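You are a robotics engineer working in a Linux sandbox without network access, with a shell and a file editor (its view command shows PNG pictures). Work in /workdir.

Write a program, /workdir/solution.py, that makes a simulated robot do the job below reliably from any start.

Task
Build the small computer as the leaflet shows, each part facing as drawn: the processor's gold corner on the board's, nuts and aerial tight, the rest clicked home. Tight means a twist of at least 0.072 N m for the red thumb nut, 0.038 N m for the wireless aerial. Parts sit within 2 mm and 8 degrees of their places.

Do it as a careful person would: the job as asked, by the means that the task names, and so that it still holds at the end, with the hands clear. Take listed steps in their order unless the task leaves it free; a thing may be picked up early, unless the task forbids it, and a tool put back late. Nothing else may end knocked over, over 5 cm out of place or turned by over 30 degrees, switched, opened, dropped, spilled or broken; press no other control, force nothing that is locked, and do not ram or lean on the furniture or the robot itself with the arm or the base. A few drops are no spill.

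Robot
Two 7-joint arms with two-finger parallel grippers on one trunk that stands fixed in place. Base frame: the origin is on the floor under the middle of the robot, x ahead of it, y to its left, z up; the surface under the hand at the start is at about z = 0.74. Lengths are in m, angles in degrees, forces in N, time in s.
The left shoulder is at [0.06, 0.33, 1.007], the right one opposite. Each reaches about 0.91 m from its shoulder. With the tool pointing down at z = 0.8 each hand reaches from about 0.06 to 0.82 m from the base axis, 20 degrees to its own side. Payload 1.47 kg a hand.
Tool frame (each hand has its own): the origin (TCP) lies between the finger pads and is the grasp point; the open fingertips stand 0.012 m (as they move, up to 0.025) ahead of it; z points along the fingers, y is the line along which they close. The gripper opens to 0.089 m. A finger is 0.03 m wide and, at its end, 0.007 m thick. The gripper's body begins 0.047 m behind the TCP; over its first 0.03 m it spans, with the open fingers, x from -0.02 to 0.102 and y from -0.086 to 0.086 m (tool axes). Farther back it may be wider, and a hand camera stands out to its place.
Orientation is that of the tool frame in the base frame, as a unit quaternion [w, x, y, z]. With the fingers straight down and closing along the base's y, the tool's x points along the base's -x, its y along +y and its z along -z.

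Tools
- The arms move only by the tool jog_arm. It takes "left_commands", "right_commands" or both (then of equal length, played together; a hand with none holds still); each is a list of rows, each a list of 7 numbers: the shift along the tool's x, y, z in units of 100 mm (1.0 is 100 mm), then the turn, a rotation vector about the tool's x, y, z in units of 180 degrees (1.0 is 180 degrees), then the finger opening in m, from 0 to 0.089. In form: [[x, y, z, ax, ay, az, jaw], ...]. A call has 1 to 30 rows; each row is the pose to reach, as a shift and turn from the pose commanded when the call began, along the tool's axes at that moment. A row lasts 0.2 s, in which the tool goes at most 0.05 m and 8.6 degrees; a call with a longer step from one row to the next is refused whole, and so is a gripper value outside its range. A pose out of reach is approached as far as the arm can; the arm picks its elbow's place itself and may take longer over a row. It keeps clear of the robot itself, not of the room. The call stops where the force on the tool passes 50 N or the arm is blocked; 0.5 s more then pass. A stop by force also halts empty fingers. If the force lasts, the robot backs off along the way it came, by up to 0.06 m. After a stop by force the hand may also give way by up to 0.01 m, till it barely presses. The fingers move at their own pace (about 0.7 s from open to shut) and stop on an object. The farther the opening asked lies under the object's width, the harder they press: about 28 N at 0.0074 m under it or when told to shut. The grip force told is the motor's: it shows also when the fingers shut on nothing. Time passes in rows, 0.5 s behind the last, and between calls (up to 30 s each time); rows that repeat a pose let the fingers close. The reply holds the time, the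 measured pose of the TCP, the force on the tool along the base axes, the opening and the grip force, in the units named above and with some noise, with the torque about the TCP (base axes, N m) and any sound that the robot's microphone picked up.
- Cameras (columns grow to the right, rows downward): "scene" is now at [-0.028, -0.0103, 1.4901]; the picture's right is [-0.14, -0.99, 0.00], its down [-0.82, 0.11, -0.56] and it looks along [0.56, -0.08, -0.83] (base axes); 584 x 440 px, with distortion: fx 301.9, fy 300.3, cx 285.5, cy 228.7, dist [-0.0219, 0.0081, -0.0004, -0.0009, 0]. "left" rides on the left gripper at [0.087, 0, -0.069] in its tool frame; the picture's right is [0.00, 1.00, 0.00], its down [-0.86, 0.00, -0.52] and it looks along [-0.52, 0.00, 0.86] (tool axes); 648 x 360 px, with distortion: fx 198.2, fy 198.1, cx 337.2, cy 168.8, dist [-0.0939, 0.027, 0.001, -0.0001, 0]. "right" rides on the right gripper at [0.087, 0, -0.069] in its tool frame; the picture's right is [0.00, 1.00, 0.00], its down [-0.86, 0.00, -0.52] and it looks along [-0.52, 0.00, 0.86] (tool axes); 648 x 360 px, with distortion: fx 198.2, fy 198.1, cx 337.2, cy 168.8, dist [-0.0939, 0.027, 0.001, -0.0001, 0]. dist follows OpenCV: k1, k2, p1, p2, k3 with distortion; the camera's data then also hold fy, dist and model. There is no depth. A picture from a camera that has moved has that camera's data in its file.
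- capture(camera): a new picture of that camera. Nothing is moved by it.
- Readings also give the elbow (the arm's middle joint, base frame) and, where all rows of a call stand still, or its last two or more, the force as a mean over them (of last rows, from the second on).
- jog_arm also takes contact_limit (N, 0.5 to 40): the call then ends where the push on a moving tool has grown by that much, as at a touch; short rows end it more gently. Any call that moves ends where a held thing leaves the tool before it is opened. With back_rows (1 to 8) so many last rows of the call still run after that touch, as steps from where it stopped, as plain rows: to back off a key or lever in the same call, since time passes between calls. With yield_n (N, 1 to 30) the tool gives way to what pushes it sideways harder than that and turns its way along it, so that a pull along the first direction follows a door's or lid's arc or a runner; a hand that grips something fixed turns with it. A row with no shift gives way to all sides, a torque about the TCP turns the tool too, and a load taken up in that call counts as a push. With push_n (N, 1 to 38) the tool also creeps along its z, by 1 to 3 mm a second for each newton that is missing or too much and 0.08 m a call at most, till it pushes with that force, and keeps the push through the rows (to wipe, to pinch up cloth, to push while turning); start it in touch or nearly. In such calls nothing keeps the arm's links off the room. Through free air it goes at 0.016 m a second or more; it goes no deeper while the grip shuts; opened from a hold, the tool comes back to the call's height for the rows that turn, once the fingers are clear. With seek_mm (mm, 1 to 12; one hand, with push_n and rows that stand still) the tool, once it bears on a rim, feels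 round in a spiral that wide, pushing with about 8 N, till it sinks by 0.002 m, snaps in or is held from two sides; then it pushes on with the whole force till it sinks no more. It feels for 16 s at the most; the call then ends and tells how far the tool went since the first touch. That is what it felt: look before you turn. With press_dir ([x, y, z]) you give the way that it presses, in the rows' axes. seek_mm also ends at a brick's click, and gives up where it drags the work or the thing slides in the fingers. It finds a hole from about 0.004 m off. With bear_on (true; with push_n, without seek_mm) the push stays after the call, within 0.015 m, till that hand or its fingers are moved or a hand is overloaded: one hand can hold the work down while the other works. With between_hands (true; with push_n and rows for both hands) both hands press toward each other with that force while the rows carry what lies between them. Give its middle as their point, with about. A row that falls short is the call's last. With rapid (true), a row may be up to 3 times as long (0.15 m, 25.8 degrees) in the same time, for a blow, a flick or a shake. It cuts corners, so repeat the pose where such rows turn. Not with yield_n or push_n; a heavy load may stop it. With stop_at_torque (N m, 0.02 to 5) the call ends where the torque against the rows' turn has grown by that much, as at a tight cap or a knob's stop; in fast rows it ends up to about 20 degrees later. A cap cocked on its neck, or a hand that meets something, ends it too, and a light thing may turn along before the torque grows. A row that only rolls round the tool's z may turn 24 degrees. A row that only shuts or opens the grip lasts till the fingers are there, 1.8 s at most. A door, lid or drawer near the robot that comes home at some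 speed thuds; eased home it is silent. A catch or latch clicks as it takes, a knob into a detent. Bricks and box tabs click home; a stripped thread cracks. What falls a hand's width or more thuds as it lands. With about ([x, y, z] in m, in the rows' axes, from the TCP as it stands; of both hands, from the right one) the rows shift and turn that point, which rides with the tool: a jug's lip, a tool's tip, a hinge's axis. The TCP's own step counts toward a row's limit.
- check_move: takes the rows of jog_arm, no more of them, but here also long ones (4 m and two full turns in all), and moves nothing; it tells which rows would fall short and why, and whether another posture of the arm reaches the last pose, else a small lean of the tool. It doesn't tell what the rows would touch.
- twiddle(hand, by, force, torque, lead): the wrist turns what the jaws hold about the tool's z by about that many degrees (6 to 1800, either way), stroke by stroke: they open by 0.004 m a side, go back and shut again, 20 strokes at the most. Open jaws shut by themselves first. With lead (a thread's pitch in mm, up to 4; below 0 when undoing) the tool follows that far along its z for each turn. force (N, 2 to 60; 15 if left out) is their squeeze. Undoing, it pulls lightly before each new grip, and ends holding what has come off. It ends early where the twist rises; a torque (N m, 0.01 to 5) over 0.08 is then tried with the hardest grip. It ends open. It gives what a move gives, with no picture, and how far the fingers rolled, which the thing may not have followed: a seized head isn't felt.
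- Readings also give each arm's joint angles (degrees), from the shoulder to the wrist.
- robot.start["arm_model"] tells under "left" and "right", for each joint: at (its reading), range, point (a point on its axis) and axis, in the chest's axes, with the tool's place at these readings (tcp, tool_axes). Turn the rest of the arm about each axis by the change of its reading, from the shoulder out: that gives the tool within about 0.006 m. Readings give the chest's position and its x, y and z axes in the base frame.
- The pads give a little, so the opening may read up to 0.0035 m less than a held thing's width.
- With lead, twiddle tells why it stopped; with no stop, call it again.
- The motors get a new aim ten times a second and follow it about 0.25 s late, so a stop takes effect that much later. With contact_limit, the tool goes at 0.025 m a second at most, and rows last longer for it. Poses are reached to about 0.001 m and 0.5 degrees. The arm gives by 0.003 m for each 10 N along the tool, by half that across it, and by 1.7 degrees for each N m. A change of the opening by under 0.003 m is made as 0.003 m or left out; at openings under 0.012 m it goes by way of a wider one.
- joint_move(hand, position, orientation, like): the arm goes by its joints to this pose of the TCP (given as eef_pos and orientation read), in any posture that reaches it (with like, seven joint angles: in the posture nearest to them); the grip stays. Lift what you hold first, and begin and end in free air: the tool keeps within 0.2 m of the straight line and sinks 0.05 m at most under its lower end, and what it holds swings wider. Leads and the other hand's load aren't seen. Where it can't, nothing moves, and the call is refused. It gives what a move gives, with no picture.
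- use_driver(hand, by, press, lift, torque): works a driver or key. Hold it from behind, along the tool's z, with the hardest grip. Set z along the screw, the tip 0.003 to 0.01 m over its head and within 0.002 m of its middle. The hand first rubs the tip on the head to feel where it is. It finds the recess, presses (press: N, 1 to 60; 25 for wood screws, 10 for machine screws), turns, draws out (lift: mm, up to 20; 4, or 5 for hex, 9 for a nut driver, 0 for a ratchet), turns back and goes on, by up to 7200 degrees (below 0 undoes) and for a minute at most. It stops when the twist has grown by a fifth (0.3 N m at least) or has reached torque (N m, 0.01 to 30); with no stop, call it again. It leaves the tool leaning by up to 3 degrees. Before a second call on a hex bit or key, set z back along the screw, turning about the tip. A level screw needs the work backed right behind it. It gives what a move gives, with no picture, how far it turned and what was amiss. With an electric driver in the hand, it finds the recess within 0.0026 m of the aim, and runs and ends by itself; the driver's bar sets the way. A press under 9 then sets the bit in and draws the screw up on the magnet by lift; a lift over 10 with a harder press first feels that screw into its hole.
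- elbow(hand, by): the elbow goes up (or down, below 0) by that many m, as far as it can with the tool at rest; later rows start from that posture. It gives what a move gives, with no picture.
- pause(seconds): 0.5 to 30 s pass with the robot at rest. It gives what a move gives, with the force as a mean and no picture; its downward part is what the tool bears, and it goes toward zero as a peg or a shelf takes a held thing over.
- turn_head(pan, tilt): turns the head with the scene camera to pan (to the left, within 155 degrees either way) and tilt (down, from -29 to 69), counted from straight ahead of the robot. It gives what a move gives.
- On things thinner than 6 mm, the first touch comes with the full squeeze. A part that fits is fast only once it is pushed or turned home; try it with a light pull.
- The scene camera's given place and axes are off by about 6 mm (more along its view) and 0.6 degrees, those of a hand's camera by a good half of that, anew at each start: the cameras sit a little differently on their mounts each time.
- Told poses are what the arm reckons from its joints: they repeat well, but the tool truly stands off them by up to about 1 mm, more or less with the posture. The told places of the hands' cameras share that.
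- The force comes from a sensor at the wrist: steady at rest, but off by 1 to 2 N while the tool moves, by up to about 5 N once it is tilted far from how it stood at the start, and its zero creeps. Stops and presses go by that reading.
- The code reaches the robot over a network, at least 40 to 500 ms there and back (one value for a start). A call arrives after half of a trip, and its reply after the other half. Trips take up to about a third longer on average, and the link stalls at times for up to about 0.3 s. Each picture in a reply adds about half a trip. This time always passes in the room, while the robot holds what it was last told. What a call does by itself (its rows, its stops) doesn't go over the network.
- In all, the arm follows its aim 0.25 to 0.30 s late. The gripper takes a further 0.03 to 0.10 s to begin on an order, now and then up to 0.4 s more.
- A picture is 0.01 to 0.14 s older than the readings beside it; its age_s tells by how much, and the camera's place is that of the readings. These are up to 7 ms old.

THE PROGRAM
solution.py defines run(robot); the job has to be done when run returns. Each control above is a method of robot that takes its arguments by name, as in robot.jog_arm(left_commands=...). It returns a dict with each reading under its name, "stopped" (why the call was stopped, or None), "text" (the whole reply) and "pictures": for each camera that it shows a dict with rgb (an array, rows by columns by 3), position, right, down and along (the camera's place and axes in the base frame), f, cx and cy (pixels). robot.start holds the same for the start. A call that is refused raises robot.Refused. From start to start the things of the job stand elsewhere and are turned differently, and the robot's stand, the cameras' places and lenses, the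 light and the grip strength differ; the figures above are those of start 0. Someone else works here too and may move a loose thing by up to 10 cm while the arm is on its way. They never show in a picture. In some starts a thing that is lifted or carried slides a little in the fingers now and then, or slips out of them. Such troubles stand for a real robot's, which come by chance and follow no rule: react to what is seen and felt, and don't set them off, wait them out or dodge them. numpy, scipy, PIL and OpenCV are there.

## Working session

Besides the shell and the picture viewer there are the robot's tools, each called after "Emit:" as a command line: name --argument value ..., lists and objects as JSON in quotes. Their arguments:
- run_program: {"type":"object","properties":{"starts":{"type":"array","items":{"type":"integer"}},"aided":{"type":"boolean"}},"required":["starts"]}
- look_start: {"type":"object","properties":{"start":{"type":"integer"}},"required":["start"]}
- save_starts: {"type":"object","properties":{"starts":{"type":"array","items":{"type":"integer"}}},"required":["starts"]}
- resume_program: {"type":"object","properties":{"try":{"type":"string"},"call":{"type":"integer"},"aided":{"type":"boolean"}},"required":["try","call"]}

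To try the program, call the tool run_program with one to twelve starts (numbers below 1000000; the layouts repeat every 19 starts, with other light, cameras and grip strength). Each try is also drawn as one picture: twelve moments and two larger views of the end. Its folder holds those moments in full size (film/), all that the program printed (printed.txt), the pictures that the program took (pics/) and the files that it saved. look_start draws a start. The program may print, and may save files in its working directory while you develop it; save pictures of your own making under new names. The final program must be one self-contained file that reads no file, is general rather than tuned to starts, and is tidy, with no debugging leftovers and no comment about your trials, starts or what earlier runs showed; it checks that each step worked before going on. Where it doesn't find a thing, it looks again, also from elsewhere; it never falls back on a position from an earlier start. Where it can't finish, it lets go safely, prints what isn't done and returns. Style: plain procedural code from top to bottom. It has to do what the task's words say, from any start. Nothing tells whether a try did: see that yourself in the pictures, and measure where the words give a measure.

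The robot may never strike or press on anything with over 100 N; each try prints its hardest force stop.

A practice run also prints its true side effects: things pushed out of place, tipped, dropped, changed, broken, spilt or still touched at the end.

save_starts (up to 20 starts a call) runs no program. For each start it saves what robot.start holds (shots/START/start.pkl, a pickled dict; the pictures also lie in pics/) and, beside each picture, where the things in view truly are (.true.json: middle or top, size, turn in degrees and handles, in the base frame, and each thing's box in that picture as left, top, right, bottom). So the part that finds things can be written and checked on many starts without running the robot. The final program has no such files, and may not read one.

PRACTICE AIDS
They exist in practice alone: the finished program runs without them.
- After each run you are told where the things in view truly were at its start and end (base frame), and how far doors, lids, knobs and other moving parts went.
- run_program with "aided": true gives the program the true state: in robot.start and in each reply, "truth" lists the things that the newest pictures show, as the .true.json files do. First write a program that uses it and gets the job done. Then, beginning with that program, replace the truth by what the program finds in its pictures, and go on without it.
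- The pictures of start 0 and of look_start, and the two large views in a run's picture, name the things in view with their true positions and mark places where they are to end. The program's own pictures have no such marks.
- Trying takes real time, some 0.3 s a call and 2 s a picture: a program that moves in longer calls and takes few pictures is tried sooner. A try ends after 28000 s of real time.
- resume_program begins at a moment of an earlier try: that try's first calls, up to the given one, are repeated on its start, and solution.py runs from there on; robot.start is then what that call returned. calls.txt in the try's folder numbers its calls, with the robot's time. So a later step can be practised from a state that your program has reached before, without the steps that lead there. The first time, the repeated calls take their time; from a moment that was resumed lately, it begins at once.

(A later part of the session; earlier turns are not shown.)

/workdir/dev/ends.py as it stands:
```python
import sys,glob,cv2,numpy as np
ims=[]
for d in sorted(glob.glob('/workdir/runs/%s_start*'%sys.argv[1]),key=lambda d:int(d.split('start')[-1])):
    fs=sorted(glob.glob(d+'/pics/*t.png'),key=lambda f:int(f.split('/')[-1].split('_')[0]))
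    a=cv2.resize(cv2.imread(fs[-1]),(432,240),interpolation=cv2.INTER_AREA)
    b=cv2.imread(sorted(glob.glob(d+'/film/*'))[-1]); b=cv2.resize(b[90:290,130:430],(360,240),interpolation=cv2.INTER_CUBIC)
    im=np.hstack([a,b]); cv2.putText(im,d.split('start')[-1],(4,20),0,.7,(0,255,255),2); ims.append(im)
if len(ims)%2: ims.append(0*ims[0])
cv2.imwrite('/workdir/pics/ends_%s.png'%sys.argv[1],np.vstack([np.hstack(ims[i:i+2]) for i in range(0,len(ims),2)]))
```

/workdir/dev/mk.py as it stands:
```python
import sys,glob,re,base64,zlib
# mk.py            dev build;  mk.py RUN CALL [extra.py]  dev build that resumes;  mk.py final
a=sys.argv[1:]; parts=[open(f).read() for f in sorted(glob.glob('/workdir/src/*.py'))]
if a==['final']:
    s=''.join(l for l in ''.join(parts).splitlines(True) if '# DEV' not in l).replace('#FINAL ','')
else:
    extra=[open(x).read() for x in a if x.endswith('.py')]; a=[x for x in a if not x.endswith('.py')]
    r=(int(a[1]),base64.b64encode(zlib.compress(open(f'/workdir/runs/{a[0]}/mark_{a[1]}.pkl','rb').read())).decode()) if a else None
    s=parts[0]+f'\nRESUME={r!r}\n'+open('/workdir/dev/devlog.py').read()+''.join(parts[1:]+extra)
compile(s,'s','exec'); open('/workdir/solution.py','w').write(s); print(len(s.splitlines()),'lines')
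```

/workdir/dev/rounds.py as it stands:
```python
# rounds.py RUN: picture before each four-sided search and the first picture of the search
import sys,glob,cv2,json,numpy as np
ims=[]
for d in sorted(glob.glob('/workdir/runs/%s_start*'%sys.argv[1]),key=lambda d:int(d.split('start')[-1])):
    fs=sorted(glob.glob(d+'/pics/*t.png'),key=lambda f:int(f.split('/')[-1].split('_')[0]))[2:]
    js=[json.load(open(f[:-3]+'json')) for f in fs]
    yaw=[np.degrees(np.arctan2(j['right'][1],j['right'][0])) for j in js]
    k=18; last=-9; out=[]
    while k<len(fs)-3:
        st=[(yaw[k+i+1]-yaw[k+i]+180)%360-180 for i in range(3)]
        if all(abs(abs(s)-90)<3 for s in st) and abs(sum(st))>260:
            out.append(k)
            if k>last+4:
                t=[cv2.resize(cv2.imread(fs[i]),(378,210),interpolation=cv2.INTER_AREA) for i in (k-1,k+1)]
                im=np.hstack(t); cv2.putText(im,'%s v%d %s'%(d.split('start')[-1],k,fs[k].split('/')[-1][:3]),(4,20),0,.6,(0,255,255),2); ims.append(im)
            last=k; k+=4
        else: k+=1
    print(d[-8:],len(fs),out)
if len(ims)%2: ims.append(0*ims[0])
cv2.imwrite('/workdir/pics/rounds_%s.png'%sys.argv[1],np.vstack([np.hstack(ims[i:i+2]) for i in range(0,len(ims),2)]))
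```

View /workdir/pics/rounds_040.png

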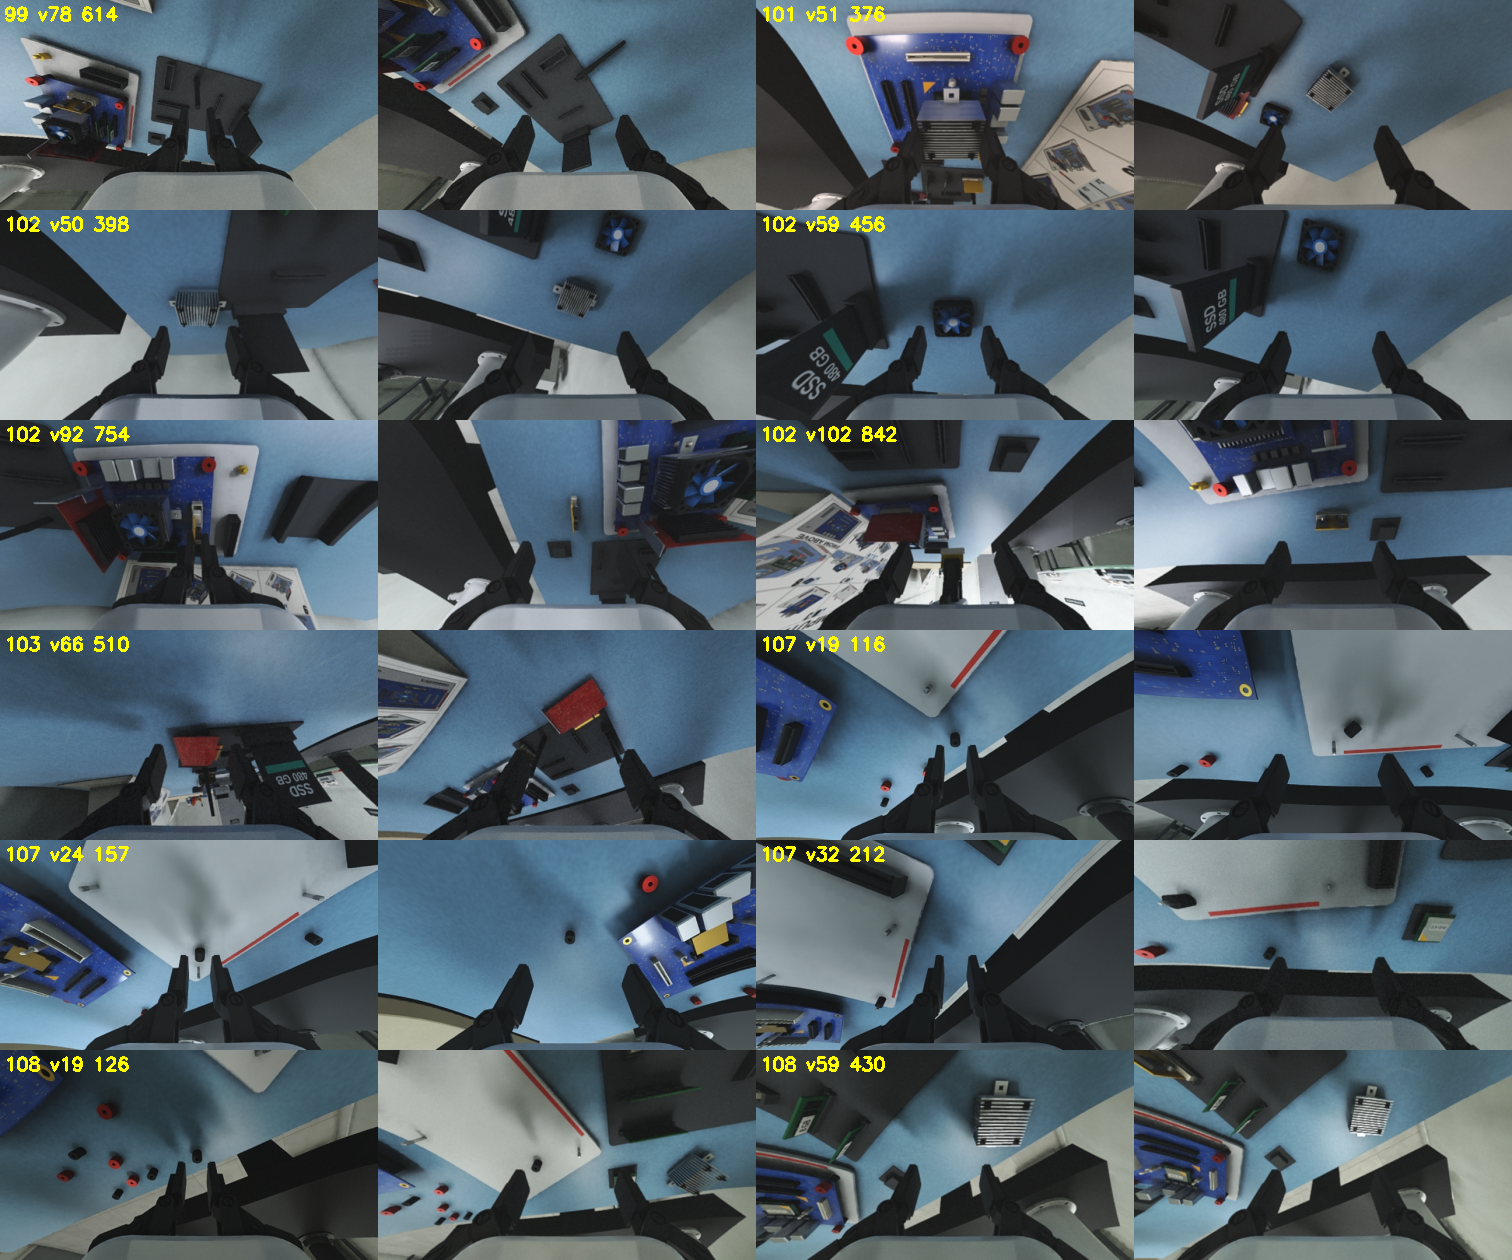

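View /workdir/pics/nut103.png

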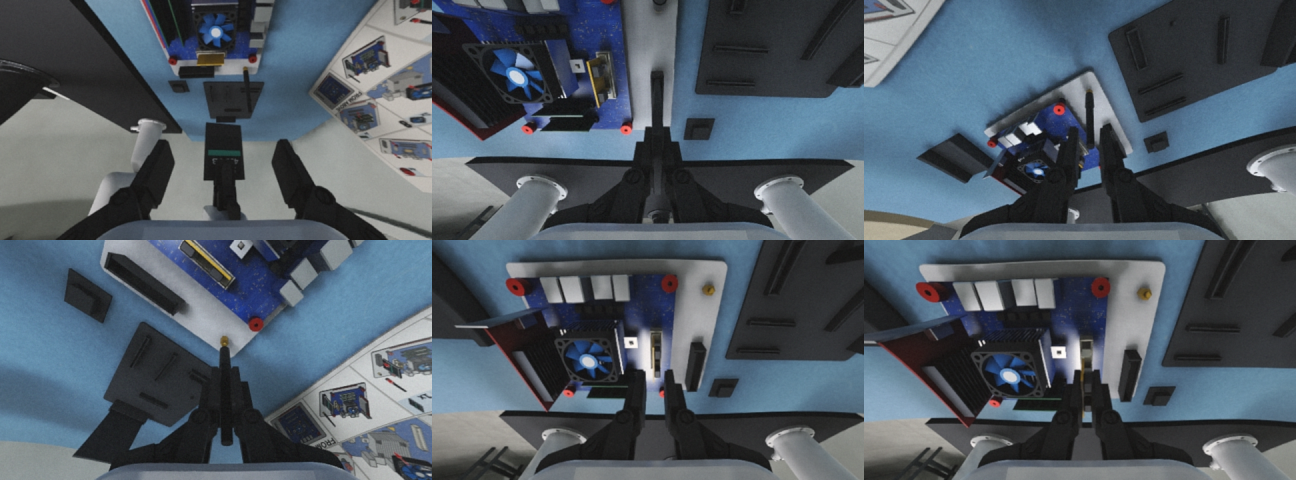

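Emit:
run_program --starts '[109,110,111,112,113,114,115,116,117,118]'

```text
start 109: the program ran to its end; ended at 1575 s after 562 calls; force stops 0; side effects: none; picture: runs/041_start109/film.png
truly, at the start (base frame, m): open computer frame middle [0.42, -0.029, 0.757], turned -91.0 degrees; blue mainboard middle [0.482, 0.23, 0.781], turned -90.0 degrees; new processor middle [0.322, -0.205, 0.756], turned -90.0 degrees; black spacer middle [0.595, 0.067, 0.747], turned 9.0 degrees; black spacer middle [0.246, 0.052, 0.747], turned 68.0 degrees; black spacer middle [0.337, 0.226, 0.747], turned 36.0 degrees; black spacer middle [0.339, 0.148, 0.747], turned -85.0 degrees; red thumb nut middle [0.263, -0.064, 0.746], turned -26.0 degrees; red thumb nut middle [0.325, 0.179, 0.746], turned 81.0 degrees; red thumb nut middle [0.528, 0.133, 0.746], turned 124.0 degrees; red thumb nut middle [0.304, 0.121, 0.746], turned 89.0 degrees; short memory module middle [0.413, -0.235, 0.761], turned -90.0 degrees; short memory module middle [0.459, -0.235, 0.761], turned -90.0 degrees; finned heat sink middle [0.29, -0.296, 0.757], turned -93.0 degrees; small cooling fan middle [0.348, -0.469, 0.747], turned -60.0 degrees; yellow power module middle [0.525, -0.215, 0.764], turned -90.0 degrees
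truly, at the end (base frame, m): open computer frame middle [0.42, -0.028, 0.757], turned -90.0 degrees; blue mainboard middle [0.42, -0.008, 0.782], turned -90.0 degrees; black spacer middle [0.497, -0.085, 0.759], turned 19.0 degrees; black spacer middle [0.497, 0.068, 0.759], turned 66.0 degrees; black spacer middle [0.343, 0.069, 0.759], turned 66.0 degrees; red thumb nut middle [0.343, -0.085, 0.774], turned 77.0 degrees; red thumb nut middle [0.498, 0.069, 0.774], turned 155.0 degrees; red thumb nut middle [0.497, -0.085, 0.774], turned -161.0 degrees; red thumb nut middle [0.344, 0.069, 0.774], turned 176.0 degrees; short memory module middle [0.38, -0.008, 0.785], turned -90.0 degrees; short memory module middle [0.356, -0.008, 0.785], turned -90.0 degrees; finned heat sink middle [0.434, -0.008, 0.794], turned -90.0 degrees; small cooling fan middle [0.434, -0.008, 0.814], turned -90.0 degrees; yellow power module middle [0.42, -0.072, 0.79], turned -90.0 degrees; red graphics card middle [0.424, 0.051, 0.805], turned -90.0 degrees; slim system drive middle [0.38, -0.13, 0.805], turned -90.0 degrees
The computer is built.

start 110: the program ran to its end; ended at 1646 s after 601 calls; force stops 0; side effects: none; picture: runs/041_start110/film.png
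truly, at the start (base frame, m): open computer frame middle [0.344, 0.015, 0.757], turned -179.0 degrees; blue mainboard middle [0.432, 0.23, 0.781], turned -90.0 degrees; new processor middle [0.272, -0.205, 0.756], turned -90.0 degrees; black spacer middle [0.58, 0.097, 0.747], turned 35.0 degrees; black spacer middle [0.315, 0.268, 0.747], turned -117.0 degrees; black spacer middle [0.27, 0.199, 0.747], turned -169.0 degrees; black spacer middle [0.237, 0.32, 0.747], turned -130.0 degrees; red thumb nut middle [0.523, -0.008, 0.746], turned -57.0 degrees; red thumb nut middle [0.309, 0.417, 0.746], turned 92.0 degrees; red thumb nut middle [0.237, 0.244, 0.746], turned 94.0 degrees; red thumb nut middle [0.259, 0.388, 0.746], turned -91.0 degrees; short memory module middle [0.363, -0.235, 0.761], turned -90.0 degrees; short memory module middle [0.409, -0.235, 0.761], turned -90.0 degrees; finned heat sink middle [0.532, -0.108, 0.757], turned -74.0 degrees; small cooling fan middle [0.259, -0.493, 0.747], turned -51.0 degrees; yellow power module middle [0.475, -0.215, 0.764], turned -90.0 degrees
truly, at the end (base frame, m): open computer frame middle [0.341, 0.012, 0.757], turned -177.0 degrees; blue mainboard middle [0.361, 0.014, 0.782], turned -177.0 degrees; black spacer middle [0.288, -0.068, 0.759], turned 167.0 degrees; black spacer middle [0.442, -0.06, 0.759], turned 154.0 degrees; red thumb nut middle [0.434, 0.094, 0.774], turned 33.0 degrees; red thumb nut middle [0.441, -0.06, 0.774], turned 117.0 degrees; red thumb nut middle [0.28, 0.087, 0.774], turned 163.0 degrees; red thumb nut middle [0.288, -0.067, 0.774], turned -135.0 degrees; short memory module middle [0.359, 0.054, 0.785], turned -177.0 degrees; short memory module middle [0.358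, 0.078, 0.785], turned -177.0 degrees; finned heat sink middle [0.362, 0.0, 0.794], turned -177.0 degrees; small cooling fan middle [0.362, 0.0, 0.814], turned -177.0 degrees; yellow power module middle [0.297, 0.011, 0.79], turned -177.0 degrees; red graphics card middle [0.42, 0.014, 0.805], turned -177.0 degrees; slim system drive middle [0.237, 0.047, 0.805], turned -177.0 degrees; wireless aerial middle [0.24, -0.063, 0.816], turned -56.0 degrees
The computer is built.

start 111: the program ran to its end; ended at 1974 s after 706 calls; force stops 1, the hardest at 52 N; side effects: none; picture: runs/041_start111/film.png
truly, at the start (base frame, m): open computer frame middle [0.489, -0.002, 0.757], turned -172.0 degrees; blue mainboard middle [0.482, 0.28, 0.781], turned -90.0 degrees; new processor middle [0.322, -0.155, 0.756], turned -90.0 degrees; black spacer middle [0.301, 0.053, 0.747], turned -167.0 degrees; black spacer middle [0.288, -0.092, 0.747], turned 49.0 degrees; black spacer middle [0.621, 0.181, 0.747], turned 139.0 degrees; black spacer middle [0.375, 0.427, 0.747], turned -105.0 degrees; red thumb nut middle [0.317, 0.244, 0.746], turned 31.0 degrees; red thumb nut middle [0.361, 0.235, 0.746], turned -114.0 degrees; red thumb nut middle [0.446, 0.159, 0.746], turned 136.0 degrees; red thumb nut middle [0.254, 0.132, 0.746], turned -91.0 degrees; short memory module middle [0.413, -0.185, 0.761], turned -90.0 degrees; short memory module middle [0.459, -0.185, 0.761], turned -90.0 degrees; finned heat sink middle [0.36, -0.233, 0.757], turned 82.0 degrees; small cooling fan middle [0.365, -0.358, 0.747], turned -170.0 degrees; yellow power module middle [0.525, -0.165, 0.764], turned -90.0 degrees
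truly, at the end (base frame, m): open computer frame middle [0.489, -0.002, 0.757], turned -172.0 degrees; blue mainboard middle [0.509, 0.001, 0.782], turned -171.0 degrees; black spacer middle [0.444, -0.086, 0.759], turned -83.0 degrees; black spacer middle [0.596, -0.064, 0.759], turned -155.0 degrees; red thumb nut middle [0.596, -0.063, 0.774], turned 90.0 degrees; red thumb nut middle [0.421, 0.066, 0.774], turned -59.0 degrees; red thumb nut middle [0.574, 0.089, 0.774], turned -135.0 degrees; red thumb nut middle [0.444, -0.086, 0.774], turned -19.0 degrees; short memory module middle [0.503, 0.041, 0.785], turned -172.0 degrees; short memory module middle [0.499, 0.065, 0.785], turned -171.0 degrees; finned heat sink middle [0.511, -0.012, 0.794], turned -171.0 degrees; small cooling fan middle [0.511, -0.012, 0.814], turned -172.0 degrees; yellow power module middle [0.445, -0.008, 0.79], turned -171.0 degrees; red graphics card middle [0.567, 0.007, 0.805], turned -171.0 degrees; slim system drive middle [0.382, 0.023, 0.805], turned -172.0 degrees; wireless aerial middle [0.396, -0.086, 0.816], turned 29.0 degrees
The computer is built.

start 112: the program ran to its end; ended at 1652 s after 625 calls; force stops 0; side effects: none; picture: runs/041_start112/film.png
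truly, at the start (base frame, m): open computer frame middle [0.407, 0.004, 0.757], turned -4.0 degrees; blue mainboard middle [0.432, 0.23, 0.781], turned -90.0 degrees; new processor middle [0.272, -0.205, 0.756], turned -90.0 degrees; black spacer middle [0.235, 0.071, 0.747], turned 45.0 degrees; black spacer middle [0.243, 0.119, 0.747], turned 74.0 degrees; black spacer middle [0.296, 0.397, 0.747], turned 136.0 degrees; black spacer middle [0.223, 0.208, 0.747], turned -117.0 degrees; red thumb nut middle [0.238, 0.0, 0.746], turned -146.0 degrees; red thumb nut middle [0.274, 0.176, 0.746], turned 84.0 degrees; red thumb nut middle [0.285, 0.337, 0.746], turned -88.0 degrees; red thumb nut middle [0.338, 0.35, 0.746], turned 67.0 degrees; short memory module middle [0.363, -0.235, 0.761], turned -90.0 degrees; short memory module middle [0.409, -0.235, 0.761], turned -90.0 degrees; finned heat sink middle [0.266, -0.386, 0.757], turned 58.0 degrees; small cooling fan middle [0.394, -0.474, 0.747], turned 91.0 degrees; yellow power module middle [0.475, -0.215, 0.764], turned -90.0 degrees
truly, at the end (base frame, m): open computer frame middle [0.406, 0.006, 0.757], turned -4.0 degrees; blue mainboard middle [0.386, 0.008, 0.782], turned -4.0 degrees; black spacer middle [0.304, -0.064, 0.759], turned -10.0 degrees; black spacer middle [0.457, -0.075, 0.759], turned 68.0 degrees; red thumb nut middle [0.304, -0.063, 0.774], turned -71.0 degrees; red thumb nut middle [0.457, -0.075, 0.774], turned 161.0 degrees; red thumb nut middle [0.315, 0.09, 0.774], turned -56.0 degrees; red thumb nut middle [0.468, 0.079, 0.774], turned 118.0 degrees; short memory module middle [0.383, -0.032, 0.785], turned -4.0 degrees; short memory module middle [0.381, -0.056, 0.785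], turned -4.0 degrees; finned heat sink middle [0.387, 0.022, 0.794], turned -4.0 degrees; small cooling fan middle [0.387, 0.022, 0.814], turned -4.0 degrees; yellow power module middle [0.45, 0.003, 0.79], turned -4.0 degrees; red graphics card middle [0.328, 0.016, 0.805], turned -4.0 degrees; slim system drive middle [0.505, -0.041, 0.805], turned -4.0 degrees; wireless aerial middle [0.515, 0.068, 0.816], turned 37.0 degrees
The computer is built.

start 113: the program ran to its end; ended at 1908 s after 724 calls; force stops 0; side effects: none; picture: runs/041_start113/film.png
truly, at the start (base frame, m): open computer frame middle [0.38, -0.006, 0.757], turned -85.0 degrees; blue mainboard middle [0.432, 0.23, 0.781], turned -90.0 degrees; new processor middle [0.272, -0.205, 0.756], turned -90.0 degrees; black spacer middle [0.226, 0.062, 0.747], turned 146.0 degrees; black spacer middle [0.24, 0.197, 0.747], turned 158.0 degrees; black spacer middle [0.531, 0.109, 0.747], turned 97.0 degrees; black spacer middle [0.589, 0.069, 0.747], turned 77.0 degrees; red thumb nut middle [0.395, 0.389, 0.746], turned 139.0 degrees; red thumb nut middle [0.585, 0.244, 0.746], turned 22.0 degrees; red thumb nut middle [0.205, 0.188, 0.746], turned -62.0 degrees; red thumb nut middle [0.231, 0.279, 0.746], turned 17.0 degrees; short memory module middle [0.363, -0.235, 0.761], turned -90.0 degrees; short memory module middle [0.409, -0.235, 0.761], turned -90.0 degrees; finned heat sink middle [0.381, -0.505, 0.757], turned 141.0 degrees; small cooling fan middle [0.247, -0.414, 0.747], turned -63.0 degrees; yellow power module middle [0.475, -0.215, 0.764], turned -90.0 degrees
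truly, at the end (base frame, m): open computer frame middle [0.378, -0.006, 0.757], turned -86.0 degrees; blue mainboard middle [0.377, 0.014, 0.782], turned -85.0 degrees; black spacer middle [0.46, -0.057, 0.759], turned 91.0 degrees; red thumb nut middle [0.447, 0.097, 0.774], turned -180.0 degrees; red thumb nut middle [0.459, -0.057, 0.774], turned 52.0 degrees; red thumb nut middle [0.294, 0.085, 0.774], turned 3.0 degrees; red thumb nut middle [0.306, -0.069, 0.774], turned 86.0 degrees; short memory module middle [0.337, 0.01, 0.785], turned -85.0 degrees; short memory module middle [0.313, 0.008, 0.785], turned -85.0 degrees; finned heat sink middle [0.391, 0.015, 0.794], turned -85.0 degrees; small cooling fan middle [0.391, 0.015, 0.814], turned -85.0 degrees; yellow power module middle [0.382, -0.05, 0.79], turned -85.0 degrees; red graphics card middle [0.375, 0.073, 0.805], turned -85.0 degrees; slim system drive middle [0.346, -0.111, 0.805], turned -86.0 degrees; wireless aerial middle [0.456, -0.104, 0.816], turned -85.0 degrees
The computer is built.

start 114: the program ran to its end; ended at 1788 s after 659 calls; force stops 0; side effects: none; picture: runs/041_start114/film.png
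truly, at the start (base frame, m): open computer frame middle [0.423, -0.074, 0.757], turned -99.0 degrees; blue mainboard middle [0.532, 0.18, 0.781], turned -90.0 degrees; new processor middle [0.372, -0.255, 0.756], turned -90.0 degrees; black spacer middle [0.381, 0.104, 0.747], turned 161.0 degrees; black spacer middle [0.689, 0.048, 0.747], turned 163.0 degrees; black spacer middle [0.479, 0.293, 0.747], turned -15.0 degrees; black spacer middle [0.366, 0.357, 0.747], turned 0.0 degrees; red thumb nut middle [0.348, 0.253, 0.746], turned -136.0 degrees; red thumb nut middle [0.522, 0.294, 0.746], turned -5.0 degrees; red thumb nut middle [0.601, 0.029, 0.746], turned -34.0 degrees; red thumb nut middle [0.42, 0.339, 0.746], turned -136.0 degrees; short memory module middle [0.463, -0.285, 0.761], turned -90.0 degrees; short memory module middle [0.509, -0.285, 0.761], turned -90.0 degrees; finned heat sink middle [0.391, -0.359, 0.757], turned -157.0 degrees; small cooling fan middle [0.373, -0.505, 0.747], turned -104.0 degrees; yellow power module middle [0.575, -0.265, 0.764], turned -90.0 degrees
truly, at the end (base frame, m): open computer frame middle [0.419, -0.072, 0.757], turned -99.0 degrees; blue mainboard middle [0.422, -0.052, 0.782], turned -98.0 degrees; black spacer middle [0.357, 0.035, 0.759], turned -77.0 degrees; black spacer middle [0.487, -0.14, 0.759], turned 26.0 degrees; black spacer middle [0.51, 0.012, 0.759], turned 21.0 degrees; red thumb nut middle [0.357, 0.035, 0.774], turned -85.0 degrees; red thumb nut middle [0.486, -0.14, 0.774], turned 17.0 degrees; red thumb nut middle [0.334, -0.117, 0.774], turned -41.0 degrees; red thumb nut middle [0.509, 0.012, 0.774], turned -93.0 degrees; short memory module middle [0.383, -0.046,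 0.785], turned -98.0 degrees; short memory module middle [0.359, -0.043, 0.785], turned -98.0 degrees; finned heat sink middle [0.436, -0.054, 0.794], turned -99.0 degrees; small cooling fan middle [0.436, -0.054, 0.814], turned -99.0 degrees; yellow power module middle [0.413, -0.116, 0.79], turned -99.0 degrees; red graphics card middle [0.435, 0.006, 0.805], turned -98.0 degrees; slim system drive middle [0.364, -0.167, 0.805], turned -99.0 degrees
The computer is built.

start 115: the program ran to its end; ended at 1709 s after 636 calls; force stops 0; side effects: none; picture: runs/041_start115/film.png
truly, at the start (base frame, m): open computer frame middle [0.422, 0.055, 0.757], turned -8.0 degrees; blue mainboard middle [0.432, 0.33, 0.781], turned -90.0 degrees; new processor middle [0.272, -0.105, 0.756], turned -90.0 degrees; black spacer middle [0.482, 0.201, 0.747], turned 69.0 degrees; black spacer middle [0.266, 0.198, 0.747], turned 71.0 degrees; black spacer middle [0.31, 0.472, 0.747], turned -108.0 degrees; black spacer middle [0.309, 0.237, 0.747], turned -13.0 degrees; red thumb nut middle [0.229, 0.134, 0.746], turned -45.0 degrees; red thumb nut middle [0.202, 0.013, 0.746], turned -127.0 degrees; red thumb nut middle [0.243, 0.326, 0.746], turned -36.0 degrees; red thumb nut middle [0.211, 0.4, 0.746], turned 8.0 degrees; short memory module middle [0.363, -0.135, 0.761], turned -90.0 degrees; short memory module middle [0.409, -0.135, 0.761], turned -90.0 degrees; finned heat sink middle [0.45, -0.404, 0.757], turned 113.0 degrees; small cooling fan middle [0.28, -0.387, 0.747], turned -3.0 degrees; yellow power module middle [0.475, -0.115, 0.764], turned -90.0 degrees
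truly, at the end (base frame, m): open computer frame middle [0.421, 0.056, 0.757], turned -8.0 degrees; blue mainboard middle [0.401, 0.058, 0.782], turned -8.0 degrees; black spacer middle [0.468, -0.029, 0.759], turned 41.0 degrees; black spacer middle [0.315, -0.008, 0.759], turned -19.0 degrees; red thumb nut middle [0.467, -0.029, 0.774], turned 31.0 degrees; red thumb nut middle [0.315, -0.008, 0.774], turned -34.0 degrees; red thumb nut middle [0.488, 0.124, 0.774], turned 20.0 degrees; red thumb nut middle [0.336, 0.145, 0.774], turned 38.0 degrees; short memory module middle [0.395, 0.018, 0.785], turned -8.0 degrees; short memory module middle [0.392, -0.005, 0.785], turned -8.0 degrees; finned heat sink middle [0.403, 0.072, 0.794], turned 172.0 degrees; small cooling fan middle [0.403, 0.072, 0.814], turned -8.0 degrees; yellow power module middle [0.464, 0.049, 0.79], turned -7.0 degrees; red graphics card middle [0.343, 0.07, 0.805], turned -8.0 degrees; slim system drive middle [0.517, 0.002, 0.805], turned -8.0 degrees; wireless aerial middle [0.534, 0.111, 0.816], turned 23.0 degrees
The computer is built.

start 116: the program ran to its end; ended at 1780 s after 556 calls; force stops 0; side effects: none; picture: runs/041_start116/film.png
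truly, at the start (base frame, m): open computer frame middle [0.454, -0.025, 0.757], turned -95.0 degrees; blue mainboard middle [0.532, 0.23, 0.781], turned -90.0 degrees; new processor middle [0.372, -0.205, 0.756], turned -90.0 degrees; black spacer middle [0.592, -0.117, 0.747], turned 119.0 degrees; black spacer middle [0.416, 0.424, 0.747], turned -86.0 degrees; black spacer middle [0.382, 0.254, 0.747], turned -164.0 degrees; black spacer middle [0.408, 0.299, 0.747], turned 125.0 degrees; red thumb nut middle [0.526, 0.41, 0.746], turned 167.0 degrees; red thumb nut middle [0.337, 0.382, 0.746], turned -95.0 degrees; red thumb nut middle [0.413, 0.153, 0.746], turned 153.0 degrees; red thumb nut middle [0.376, 0.143, 0.746], turned -146.0 degrees; short memory module middle [0.463, -0.235, 0.761], turned -90.0 degrees; short memory module middle [0.509, -0.235, 0.761], turned -90.0 degrees; finned heat sink middle [0.377, -0.388, 0.757], turned 12.0 degrees; small cooling fan middle [0.476, -0.536, 0.747], turned -90.0 degrees; yellow power module middle [0.575, -0.215, 0.764], turned -90.0 degrees
truly, at the end (base frame, m): open computer frame middle [0.453, -0.024, 0.757], turned -94.0 degrees; blue mainboard middle [0.455, -0.004, 0.782], turned -94.0 degrees; black spacer middle [0.525, -0.086, 0.759], turned 90.0 degrees; red thumb nut middle [0.526, -0.086, 0.774], turned -158.0 degrees; red thumb nut middle [0.537, 0.068, 0.774], turned -67.0 degrees; red thumb nut middle [0.372, -0.075, 0.774], turned -153.0 degrees; red thumb nut middle [0.383, 0.078, 0.774], turned -116.0 degrees; short memory module middle [0.415, -0.001, 0.785], turned -94.0 degrees; short memory module middle [0.391, 0.001, 0.785], turned -94.0 degrees; finned heat sink middle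 [0.469, -0.005, 0.794], turned 86.0 degrees; small cooling fan middle [0.469, -0.005, 0.814], turned -94.0 degrees; yellow power module middle [0.451, -0.068, 0.789], turned -94.0 degrees; red graphics card middle [0.463, 0.055, 0.805], turned -94.0 degrees; slim system drive middle [0.406, -0.123, 0.805], turned -94.0 degrees; wireless aerial middle [0.516, -0.132, 0.816], turned -58.0 degrees
The computer is built.

start 117: the program ran to its end; ended at 1746 s after 656 calls; force stops 0; side effects: none; picture: runs/041_start117/film.png
truly, at the start (base frame, m): open computer frame middle [0.397, -0.014, 0.757], turned -90.0 degrees; blue mainboard middle [0.432, 0.23, 0.781], turned -90.0 degrees; new processor middle [0.272, -0.205, 0.756], turned -90.0 degrees; black spacer middle [0.561, 0.177, 0.747], turned -7.0 degrees; black spacer middle [0.55, 0.265, 0.747], turned -28.0 degrees; black spacer middle [0.212, 0.322, 0.747], turned -24.0 degrees; black spacer middle [0.359, 0.326, 0.747], turned 170.0 degrees; red thumb nut middle [0.228, 0.139, 0.746], turned 35.0 degrees; red thumb nut middle [0.536, 0.09, 0.746], turned 162.0 degrees; red thumb nut middle [0.255, -0.001, 0.746], turned 160.0 degrees; red thumb nut middle [0.197, 0.095, 0.746], turned -98.0 degrees; short memory module middle [0.363, -0.235, 0.761], turned -90.0 degrees; short memory module middle [0.409, -0.235, 0.761], turned -90.0 degrees; finned heat sink middle [0.26, -0.366, 0.757], turned -69.0 degrees; small cooling fan middle [0.344, -0.505, 0.747], turned 76.0 degrees; yellow power module middle [0.475, -0.215, 0.764], turned -90.0 degrees
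truly, at the end (base frame, m): open computer frame middle [0.396, -0.015, 0.757], turned -90.0 degrees; blue mainboard middle [0.397, 0.005, 0.782], turned -90.0 degrees; black spacer middle [0.473, -0.072, 0.759], turned -76.0 degrees; red thumb nut middle [0.474, 0.082, 0.774], turned 115.0 degrees; red thumb nut middle [0.473, -0.072, 0.774], turned -122.0 degrees; red thumb nut middle [0.32, 0.083, 0.774], turned -127.0 degrees; red thumb nut middle [0.319, -0.071, 0.774], turned -6.0 degrees; short memory module middle [0.357, 0.006, 0.785], turned -90.0 degrees; short memory module middle [0.333, 0.006, 0.785], turned -90.0 degrees; finned heat sink middle [0.411, 0.005, 0.794], turned 90.0 degrees; small cooling fan middle [0.411, 0.005, 0.814], turned -90.0 degrees; yellow power module middle [0.396, -0.059, 0.789], turned -91.0 degrees; red graphics card middle [0.401, 0.064, 0.805], turned -90.0 degrees; slim system drive middle [0.356, -0.116, 0.805], turned -91.0 degrees; wireless aerial middle [0.466, -0.119, 0.816], turned 31.0 degrees
The computer is built.

start 118: the program ran to its end; ended at 1782 s after 569 calls; force stops 0; side effects: none; picture: runs/041_start118/film.png
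truly, at the start (base frame, m): open computer frame middle [0.452, 0.004, 0.757], turned -6.0 degrees; blue mainboard middle [0.532, 0.28, 0.781], turned -90.0 degrees; new processor middle [0.372, -0.155, 0.756], turned -90.0 degrees; black spacer middle [0.476, 0.393, 0.747], turned -25.0 degrees; black spacer middle [0.362, 0.483, 0.747], turned 170.0 degrees; black spacer middle [0.643, 0.228, 0.747], turned 40.0 degrees; black spacer middle [0.428, 0.419, 0.747], turned -136.0 degrees; red thumb nut middle [0.343, 0.151, 0.746], turned 23.0 degrees; red thumb nut middle [0.591, 0.15, 0.746], turned 10.0 degrees; red thumb nut middle [0.38, 0.167, 0.746], turned -81.0 degrees; red thumb nut middle [0.396, 0.263, 0.746], turned -70.0 degrees; short memory module middle [0.463, -0.185, 0.761], turned -90.0 degrees; short memory module middle [0.509, -0.185, 0.761], turned -90.0 degrees; finned heat sink middle [0.498, -0.457, 0.757], turned -156.0 degrees; small cooling fan middle [0.384, -0.429, 0.747], turned -83.0 degrees; yellow power module middle [0.575, -0.165, 0.764], turned -90.0 degrees
truly, at the end (base frame, m): open computer frame middle [0.453, 0.005, 0.757], turned -6.0 degrees; blue mainboard middle [0.433, 0.007, 0.782], turned -6.0 degrees; black spacer middle [0.501, -0.078, 0.759], turned -167.0 degrees; black spacer middle [0.347, -0.06, 0.759], turned 150.0 degrees; red thumb nut middle [0.348, -0.061, 0.774], turned 3.0 degrees; red thumb nut middle [0.501, -0.078, 0.774], turned 72.0 degrees; red thumb nut middle [0.518, 0.075, 0.774], turned -14.0 degrees; red thumb nut middle [0.365, 0.092, 0.774], turned -21.0 degrees; short memory module middle [0.429, -0.032, 0.785], turned -6.0 degrees; short memory module middle [0.426, -0.056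, 0.785], turned -6.0 degrees; finned heat sink middle [0.435, 0.021, 0.794], turned 174.0 degrees; small cooling fan middle [0.435, 0.021, 0.814], turned -6.0 degrees; yellow power module middle [0.497, 0.0, 0.79], turned -6.0 degrees; red graphics card middle [0.375, 0.018, 0.805], turned -6.0 degrees; slim system drive middle [0.55, -0.046, 0.805], turned -6.0 degrees; wireless aerial middle [0.564, 0.063, 0.816], turned 37.0 degrees
The computer is built.
```

```bash
cd /workdir && python3 dev/ends.py 041; python3 dev/rounds.py 041; grep -v -E "^[0-9]+ [0-9.]+ s [a-z_]+$" runs/041_start111/calls.txt | head; ls runs/041_start111/film
```

```text
start109 81 []
start110 78 []
start111 97 [22, 26, 67]
start112 87 [67]
start113 103 [38, 42, 69, 73]
start114 93 [53, 57]
start115 88 [44, 52]
start116 78 []
start117 91 [29, 56]
start118 79 []
00_0s.png
01_50s.png
02_84s.png
03_156s.png
04_248s.png
05_343s.png
06_603s.png
07_840s.png
08_1130s.png
09_1412s.png
10_1650s.png
11_1974s.png
```

View /workdir/pics/ends_041.png

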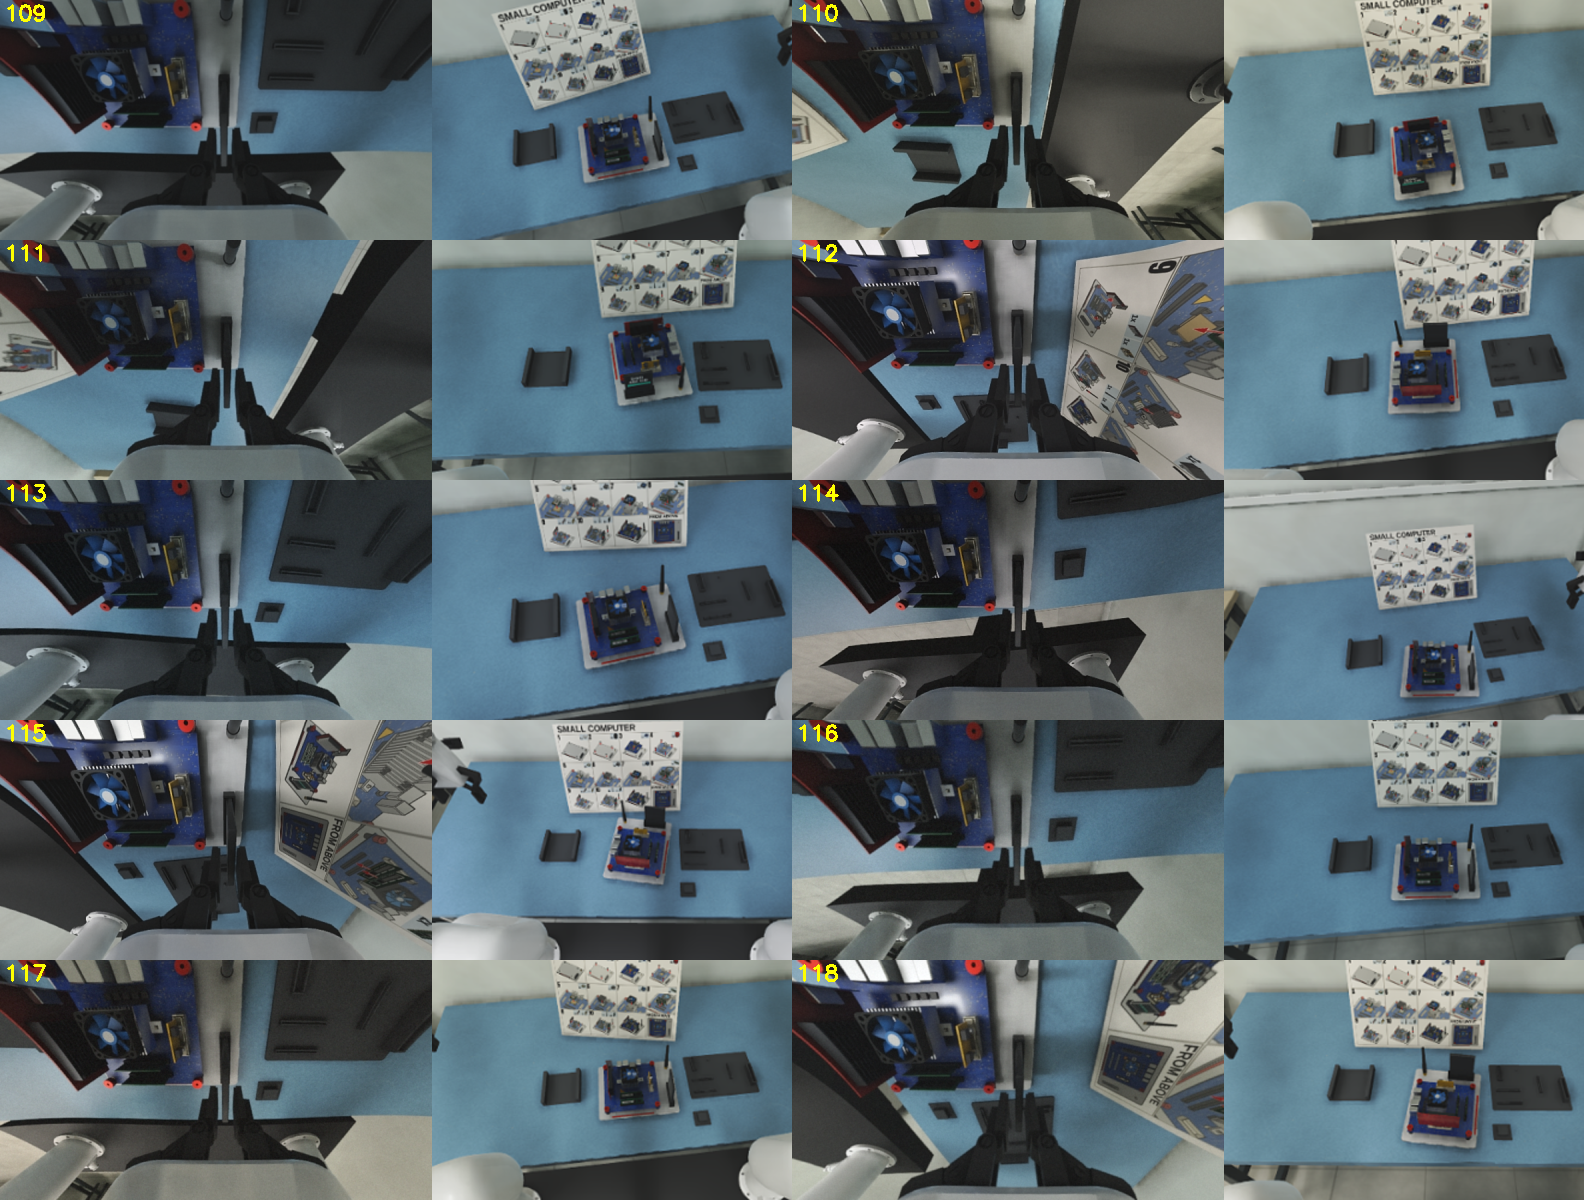

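View /workdir/pics/rounds_041.png

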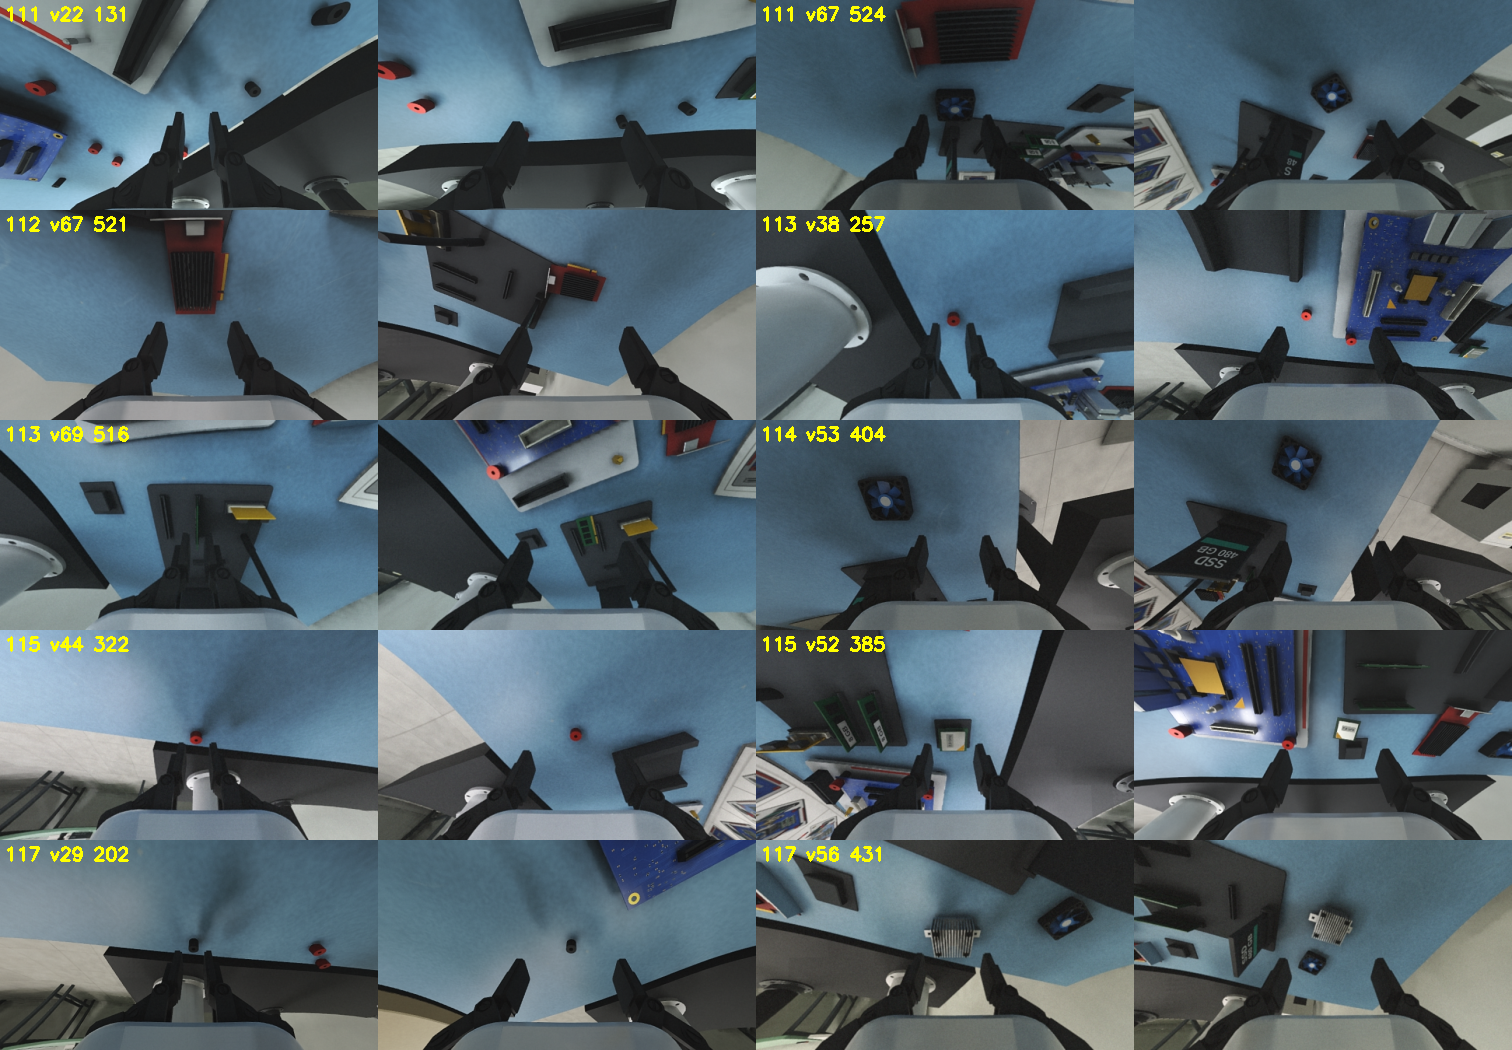

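```bash
cd /workdir && cmp solution.py dev/solution_final1.py && python3 dev/mk.py
```

```text
2225 lines
```

Emit:
resume_program --try "041_start111" --call 0

```text
refused: call: 1 to 706 in that try
```

```bash
cd /workdir && cp dev/solution_final1.py solution.py; ls runs | tail -2; d=$(ls -d runs/042* 2>/dev/null); [ -n "$d" ] && { wc -l $d/calls.txt; grep -n -i -E "force (on the tool )?(pass|reach|exce)|over 50|5[0-9] N" $d/texts.txt | cut -c1-300 | head -5; grep -E "LOST|MISSED|put down|STUCK|CAUGHT" $d/log.txt | cut -c1-140; }
```

```text
041_start117
041_start118
```

```bash
cd /workdir && head -3 runs/041_start111/calls.txt && cat > /tmp/skip1.py <<'E'

_unwind = unwind
def unwind(hand):
    if hand["name"] == "right": _unwind(hand)
E
python3 dev/mk.py /tmp/skip1.py
```

```text
1 1.5 s jog_arm
2 3.2 s jog_arm
3 5.9 s jog_arm
2229 lines
```

Emit:
resume_program --try "041_start111" --call 1

```text
start 111: the program ran to its end; ended at 1911 s after 676 calls; force stops 0; side effects: none; picture: runs/042_start111/film.png
truly, at the start (base frame, m): open computer frame middle [0.489, -0.002, 0.757], turned -172.0 degrees; blue mainboard middle [0.482, 0.28, 0.781], turned -90.0 degrees; new processor middle [0.322, -0.155, 0.756], turned -90.0 degrees; black spacer middle [0.301, 0.053, 0.747], turned -167.0 degrees; black spacer middle [0.288, -0.092, 0.747], turned 49.0 degrees; black spacer middle [0.621, 0.181, 0.747], turned 139.0 degrees; black spacer middle [0.375, 0.427, 0.747], turned -105.0 degrees; red thumb nut middle [0.317, 0.244, 0.746], turned 31.0 degrees; red thumb nut middle [0.361, 0.235, 0.746], turned -114.0 degrees; red thumb nut middle [0.446, 0.159, 0.746], turned 136.0 degrees; red thumb nut middle [0.254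, 0.132, 0.746], turned -91.0 degrees; short memory module middle [0.413, -0.185, 0.761], turned -90.0 degrees; short memory module middle [0.459, -0.185, 0.761], turned -90.0 degrees; finned heat sink middle [0.36, -0.233, 0.757], turned 82.0 degrees; small cooling fan middle [0.365, -0.358, 0.747], turned -170.0 degrees; yellow power module middle [0.525, -0.165, 0.764], turned -90.0 degrees
truly, at the end (base frame, m): open computer frame middle [0.488, -0.003, 0.757], turned -172.0 degrees; blue mainboard middle [0.508, 0.0, 0.782], turned -173.0 degrees; black spacer middle [0.422, 0.066, 0.759], turned -131.0 degrees; black spacer middle [0.442, -0.086, 0.759], turned -84.0 degrees; black spacer middle [0.574, 0.086, 0.759], turned 167.0 degrees; black spacer middle [0.595, -0.067, 0.759], turned -156.0 degrees; red thumb nut middle [0.595, -0.066, 0.774], turned 60.0 degrees; red thumb nut middle [0.422, 0.066, 0.774], turned -59.0 degrees; red thumb nut middle [0.574, 0.087, 0.774], turned -140.0 degrees; red thumb nut middle [0.442, -0.086, 0.774], turned -13.0 degrees; short memory module middle [0.502, 0.04, 0.785], turned -173.0 degrees; short memory module middle [0.499, 0.064, 0.785], turned -173.0 degrees; finned heat sink middle [0.509, -0.014, 0.794], turned 7.0 degrees; small cooling fan middle [0.509, -0.014, 0.814], turned -172.0 degrees; yellow power module middle [0.444, -0.008, 0.79], turned -172.0 degrees; red graphics card middle [0.566, 0.004, 0.805], turned -173.0 degrees
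The computer is built.
```

```bash
cd /workdir && cp dev/solution_final1.py solution.py; ls runs | tail -2; d=$(ls -d runs/042* 2>/dev/null); [ -n "$d" ] && { wc -l $d/calls.txt; grep -o "'stopped': '[^']*'" $d/log.txt | sed 's/[0-9.]\+/N/g' | sort | uniq -c | cut -c1-200; grep -E "LOST|MISSED|put down|STUCK|CAUGHT" $d/log.txt | cut -c1-140; }
```

```text
041_start118
042_start111
677 runs/042_start111/calls.txt
      8 'stopped': 'in row N (left hand): the force on the tool changed by as much as was asked'
     12 'stopped': 'in row N (right hand): the force on the tool changed by as much as was asked'
     10 'stopped': 't at the wrist rose to the torque asked for'
1315.7 c403 put down fan cost 2.0 [ 422.76 -451.59  766.34] [-210.      5.      8.66]
```

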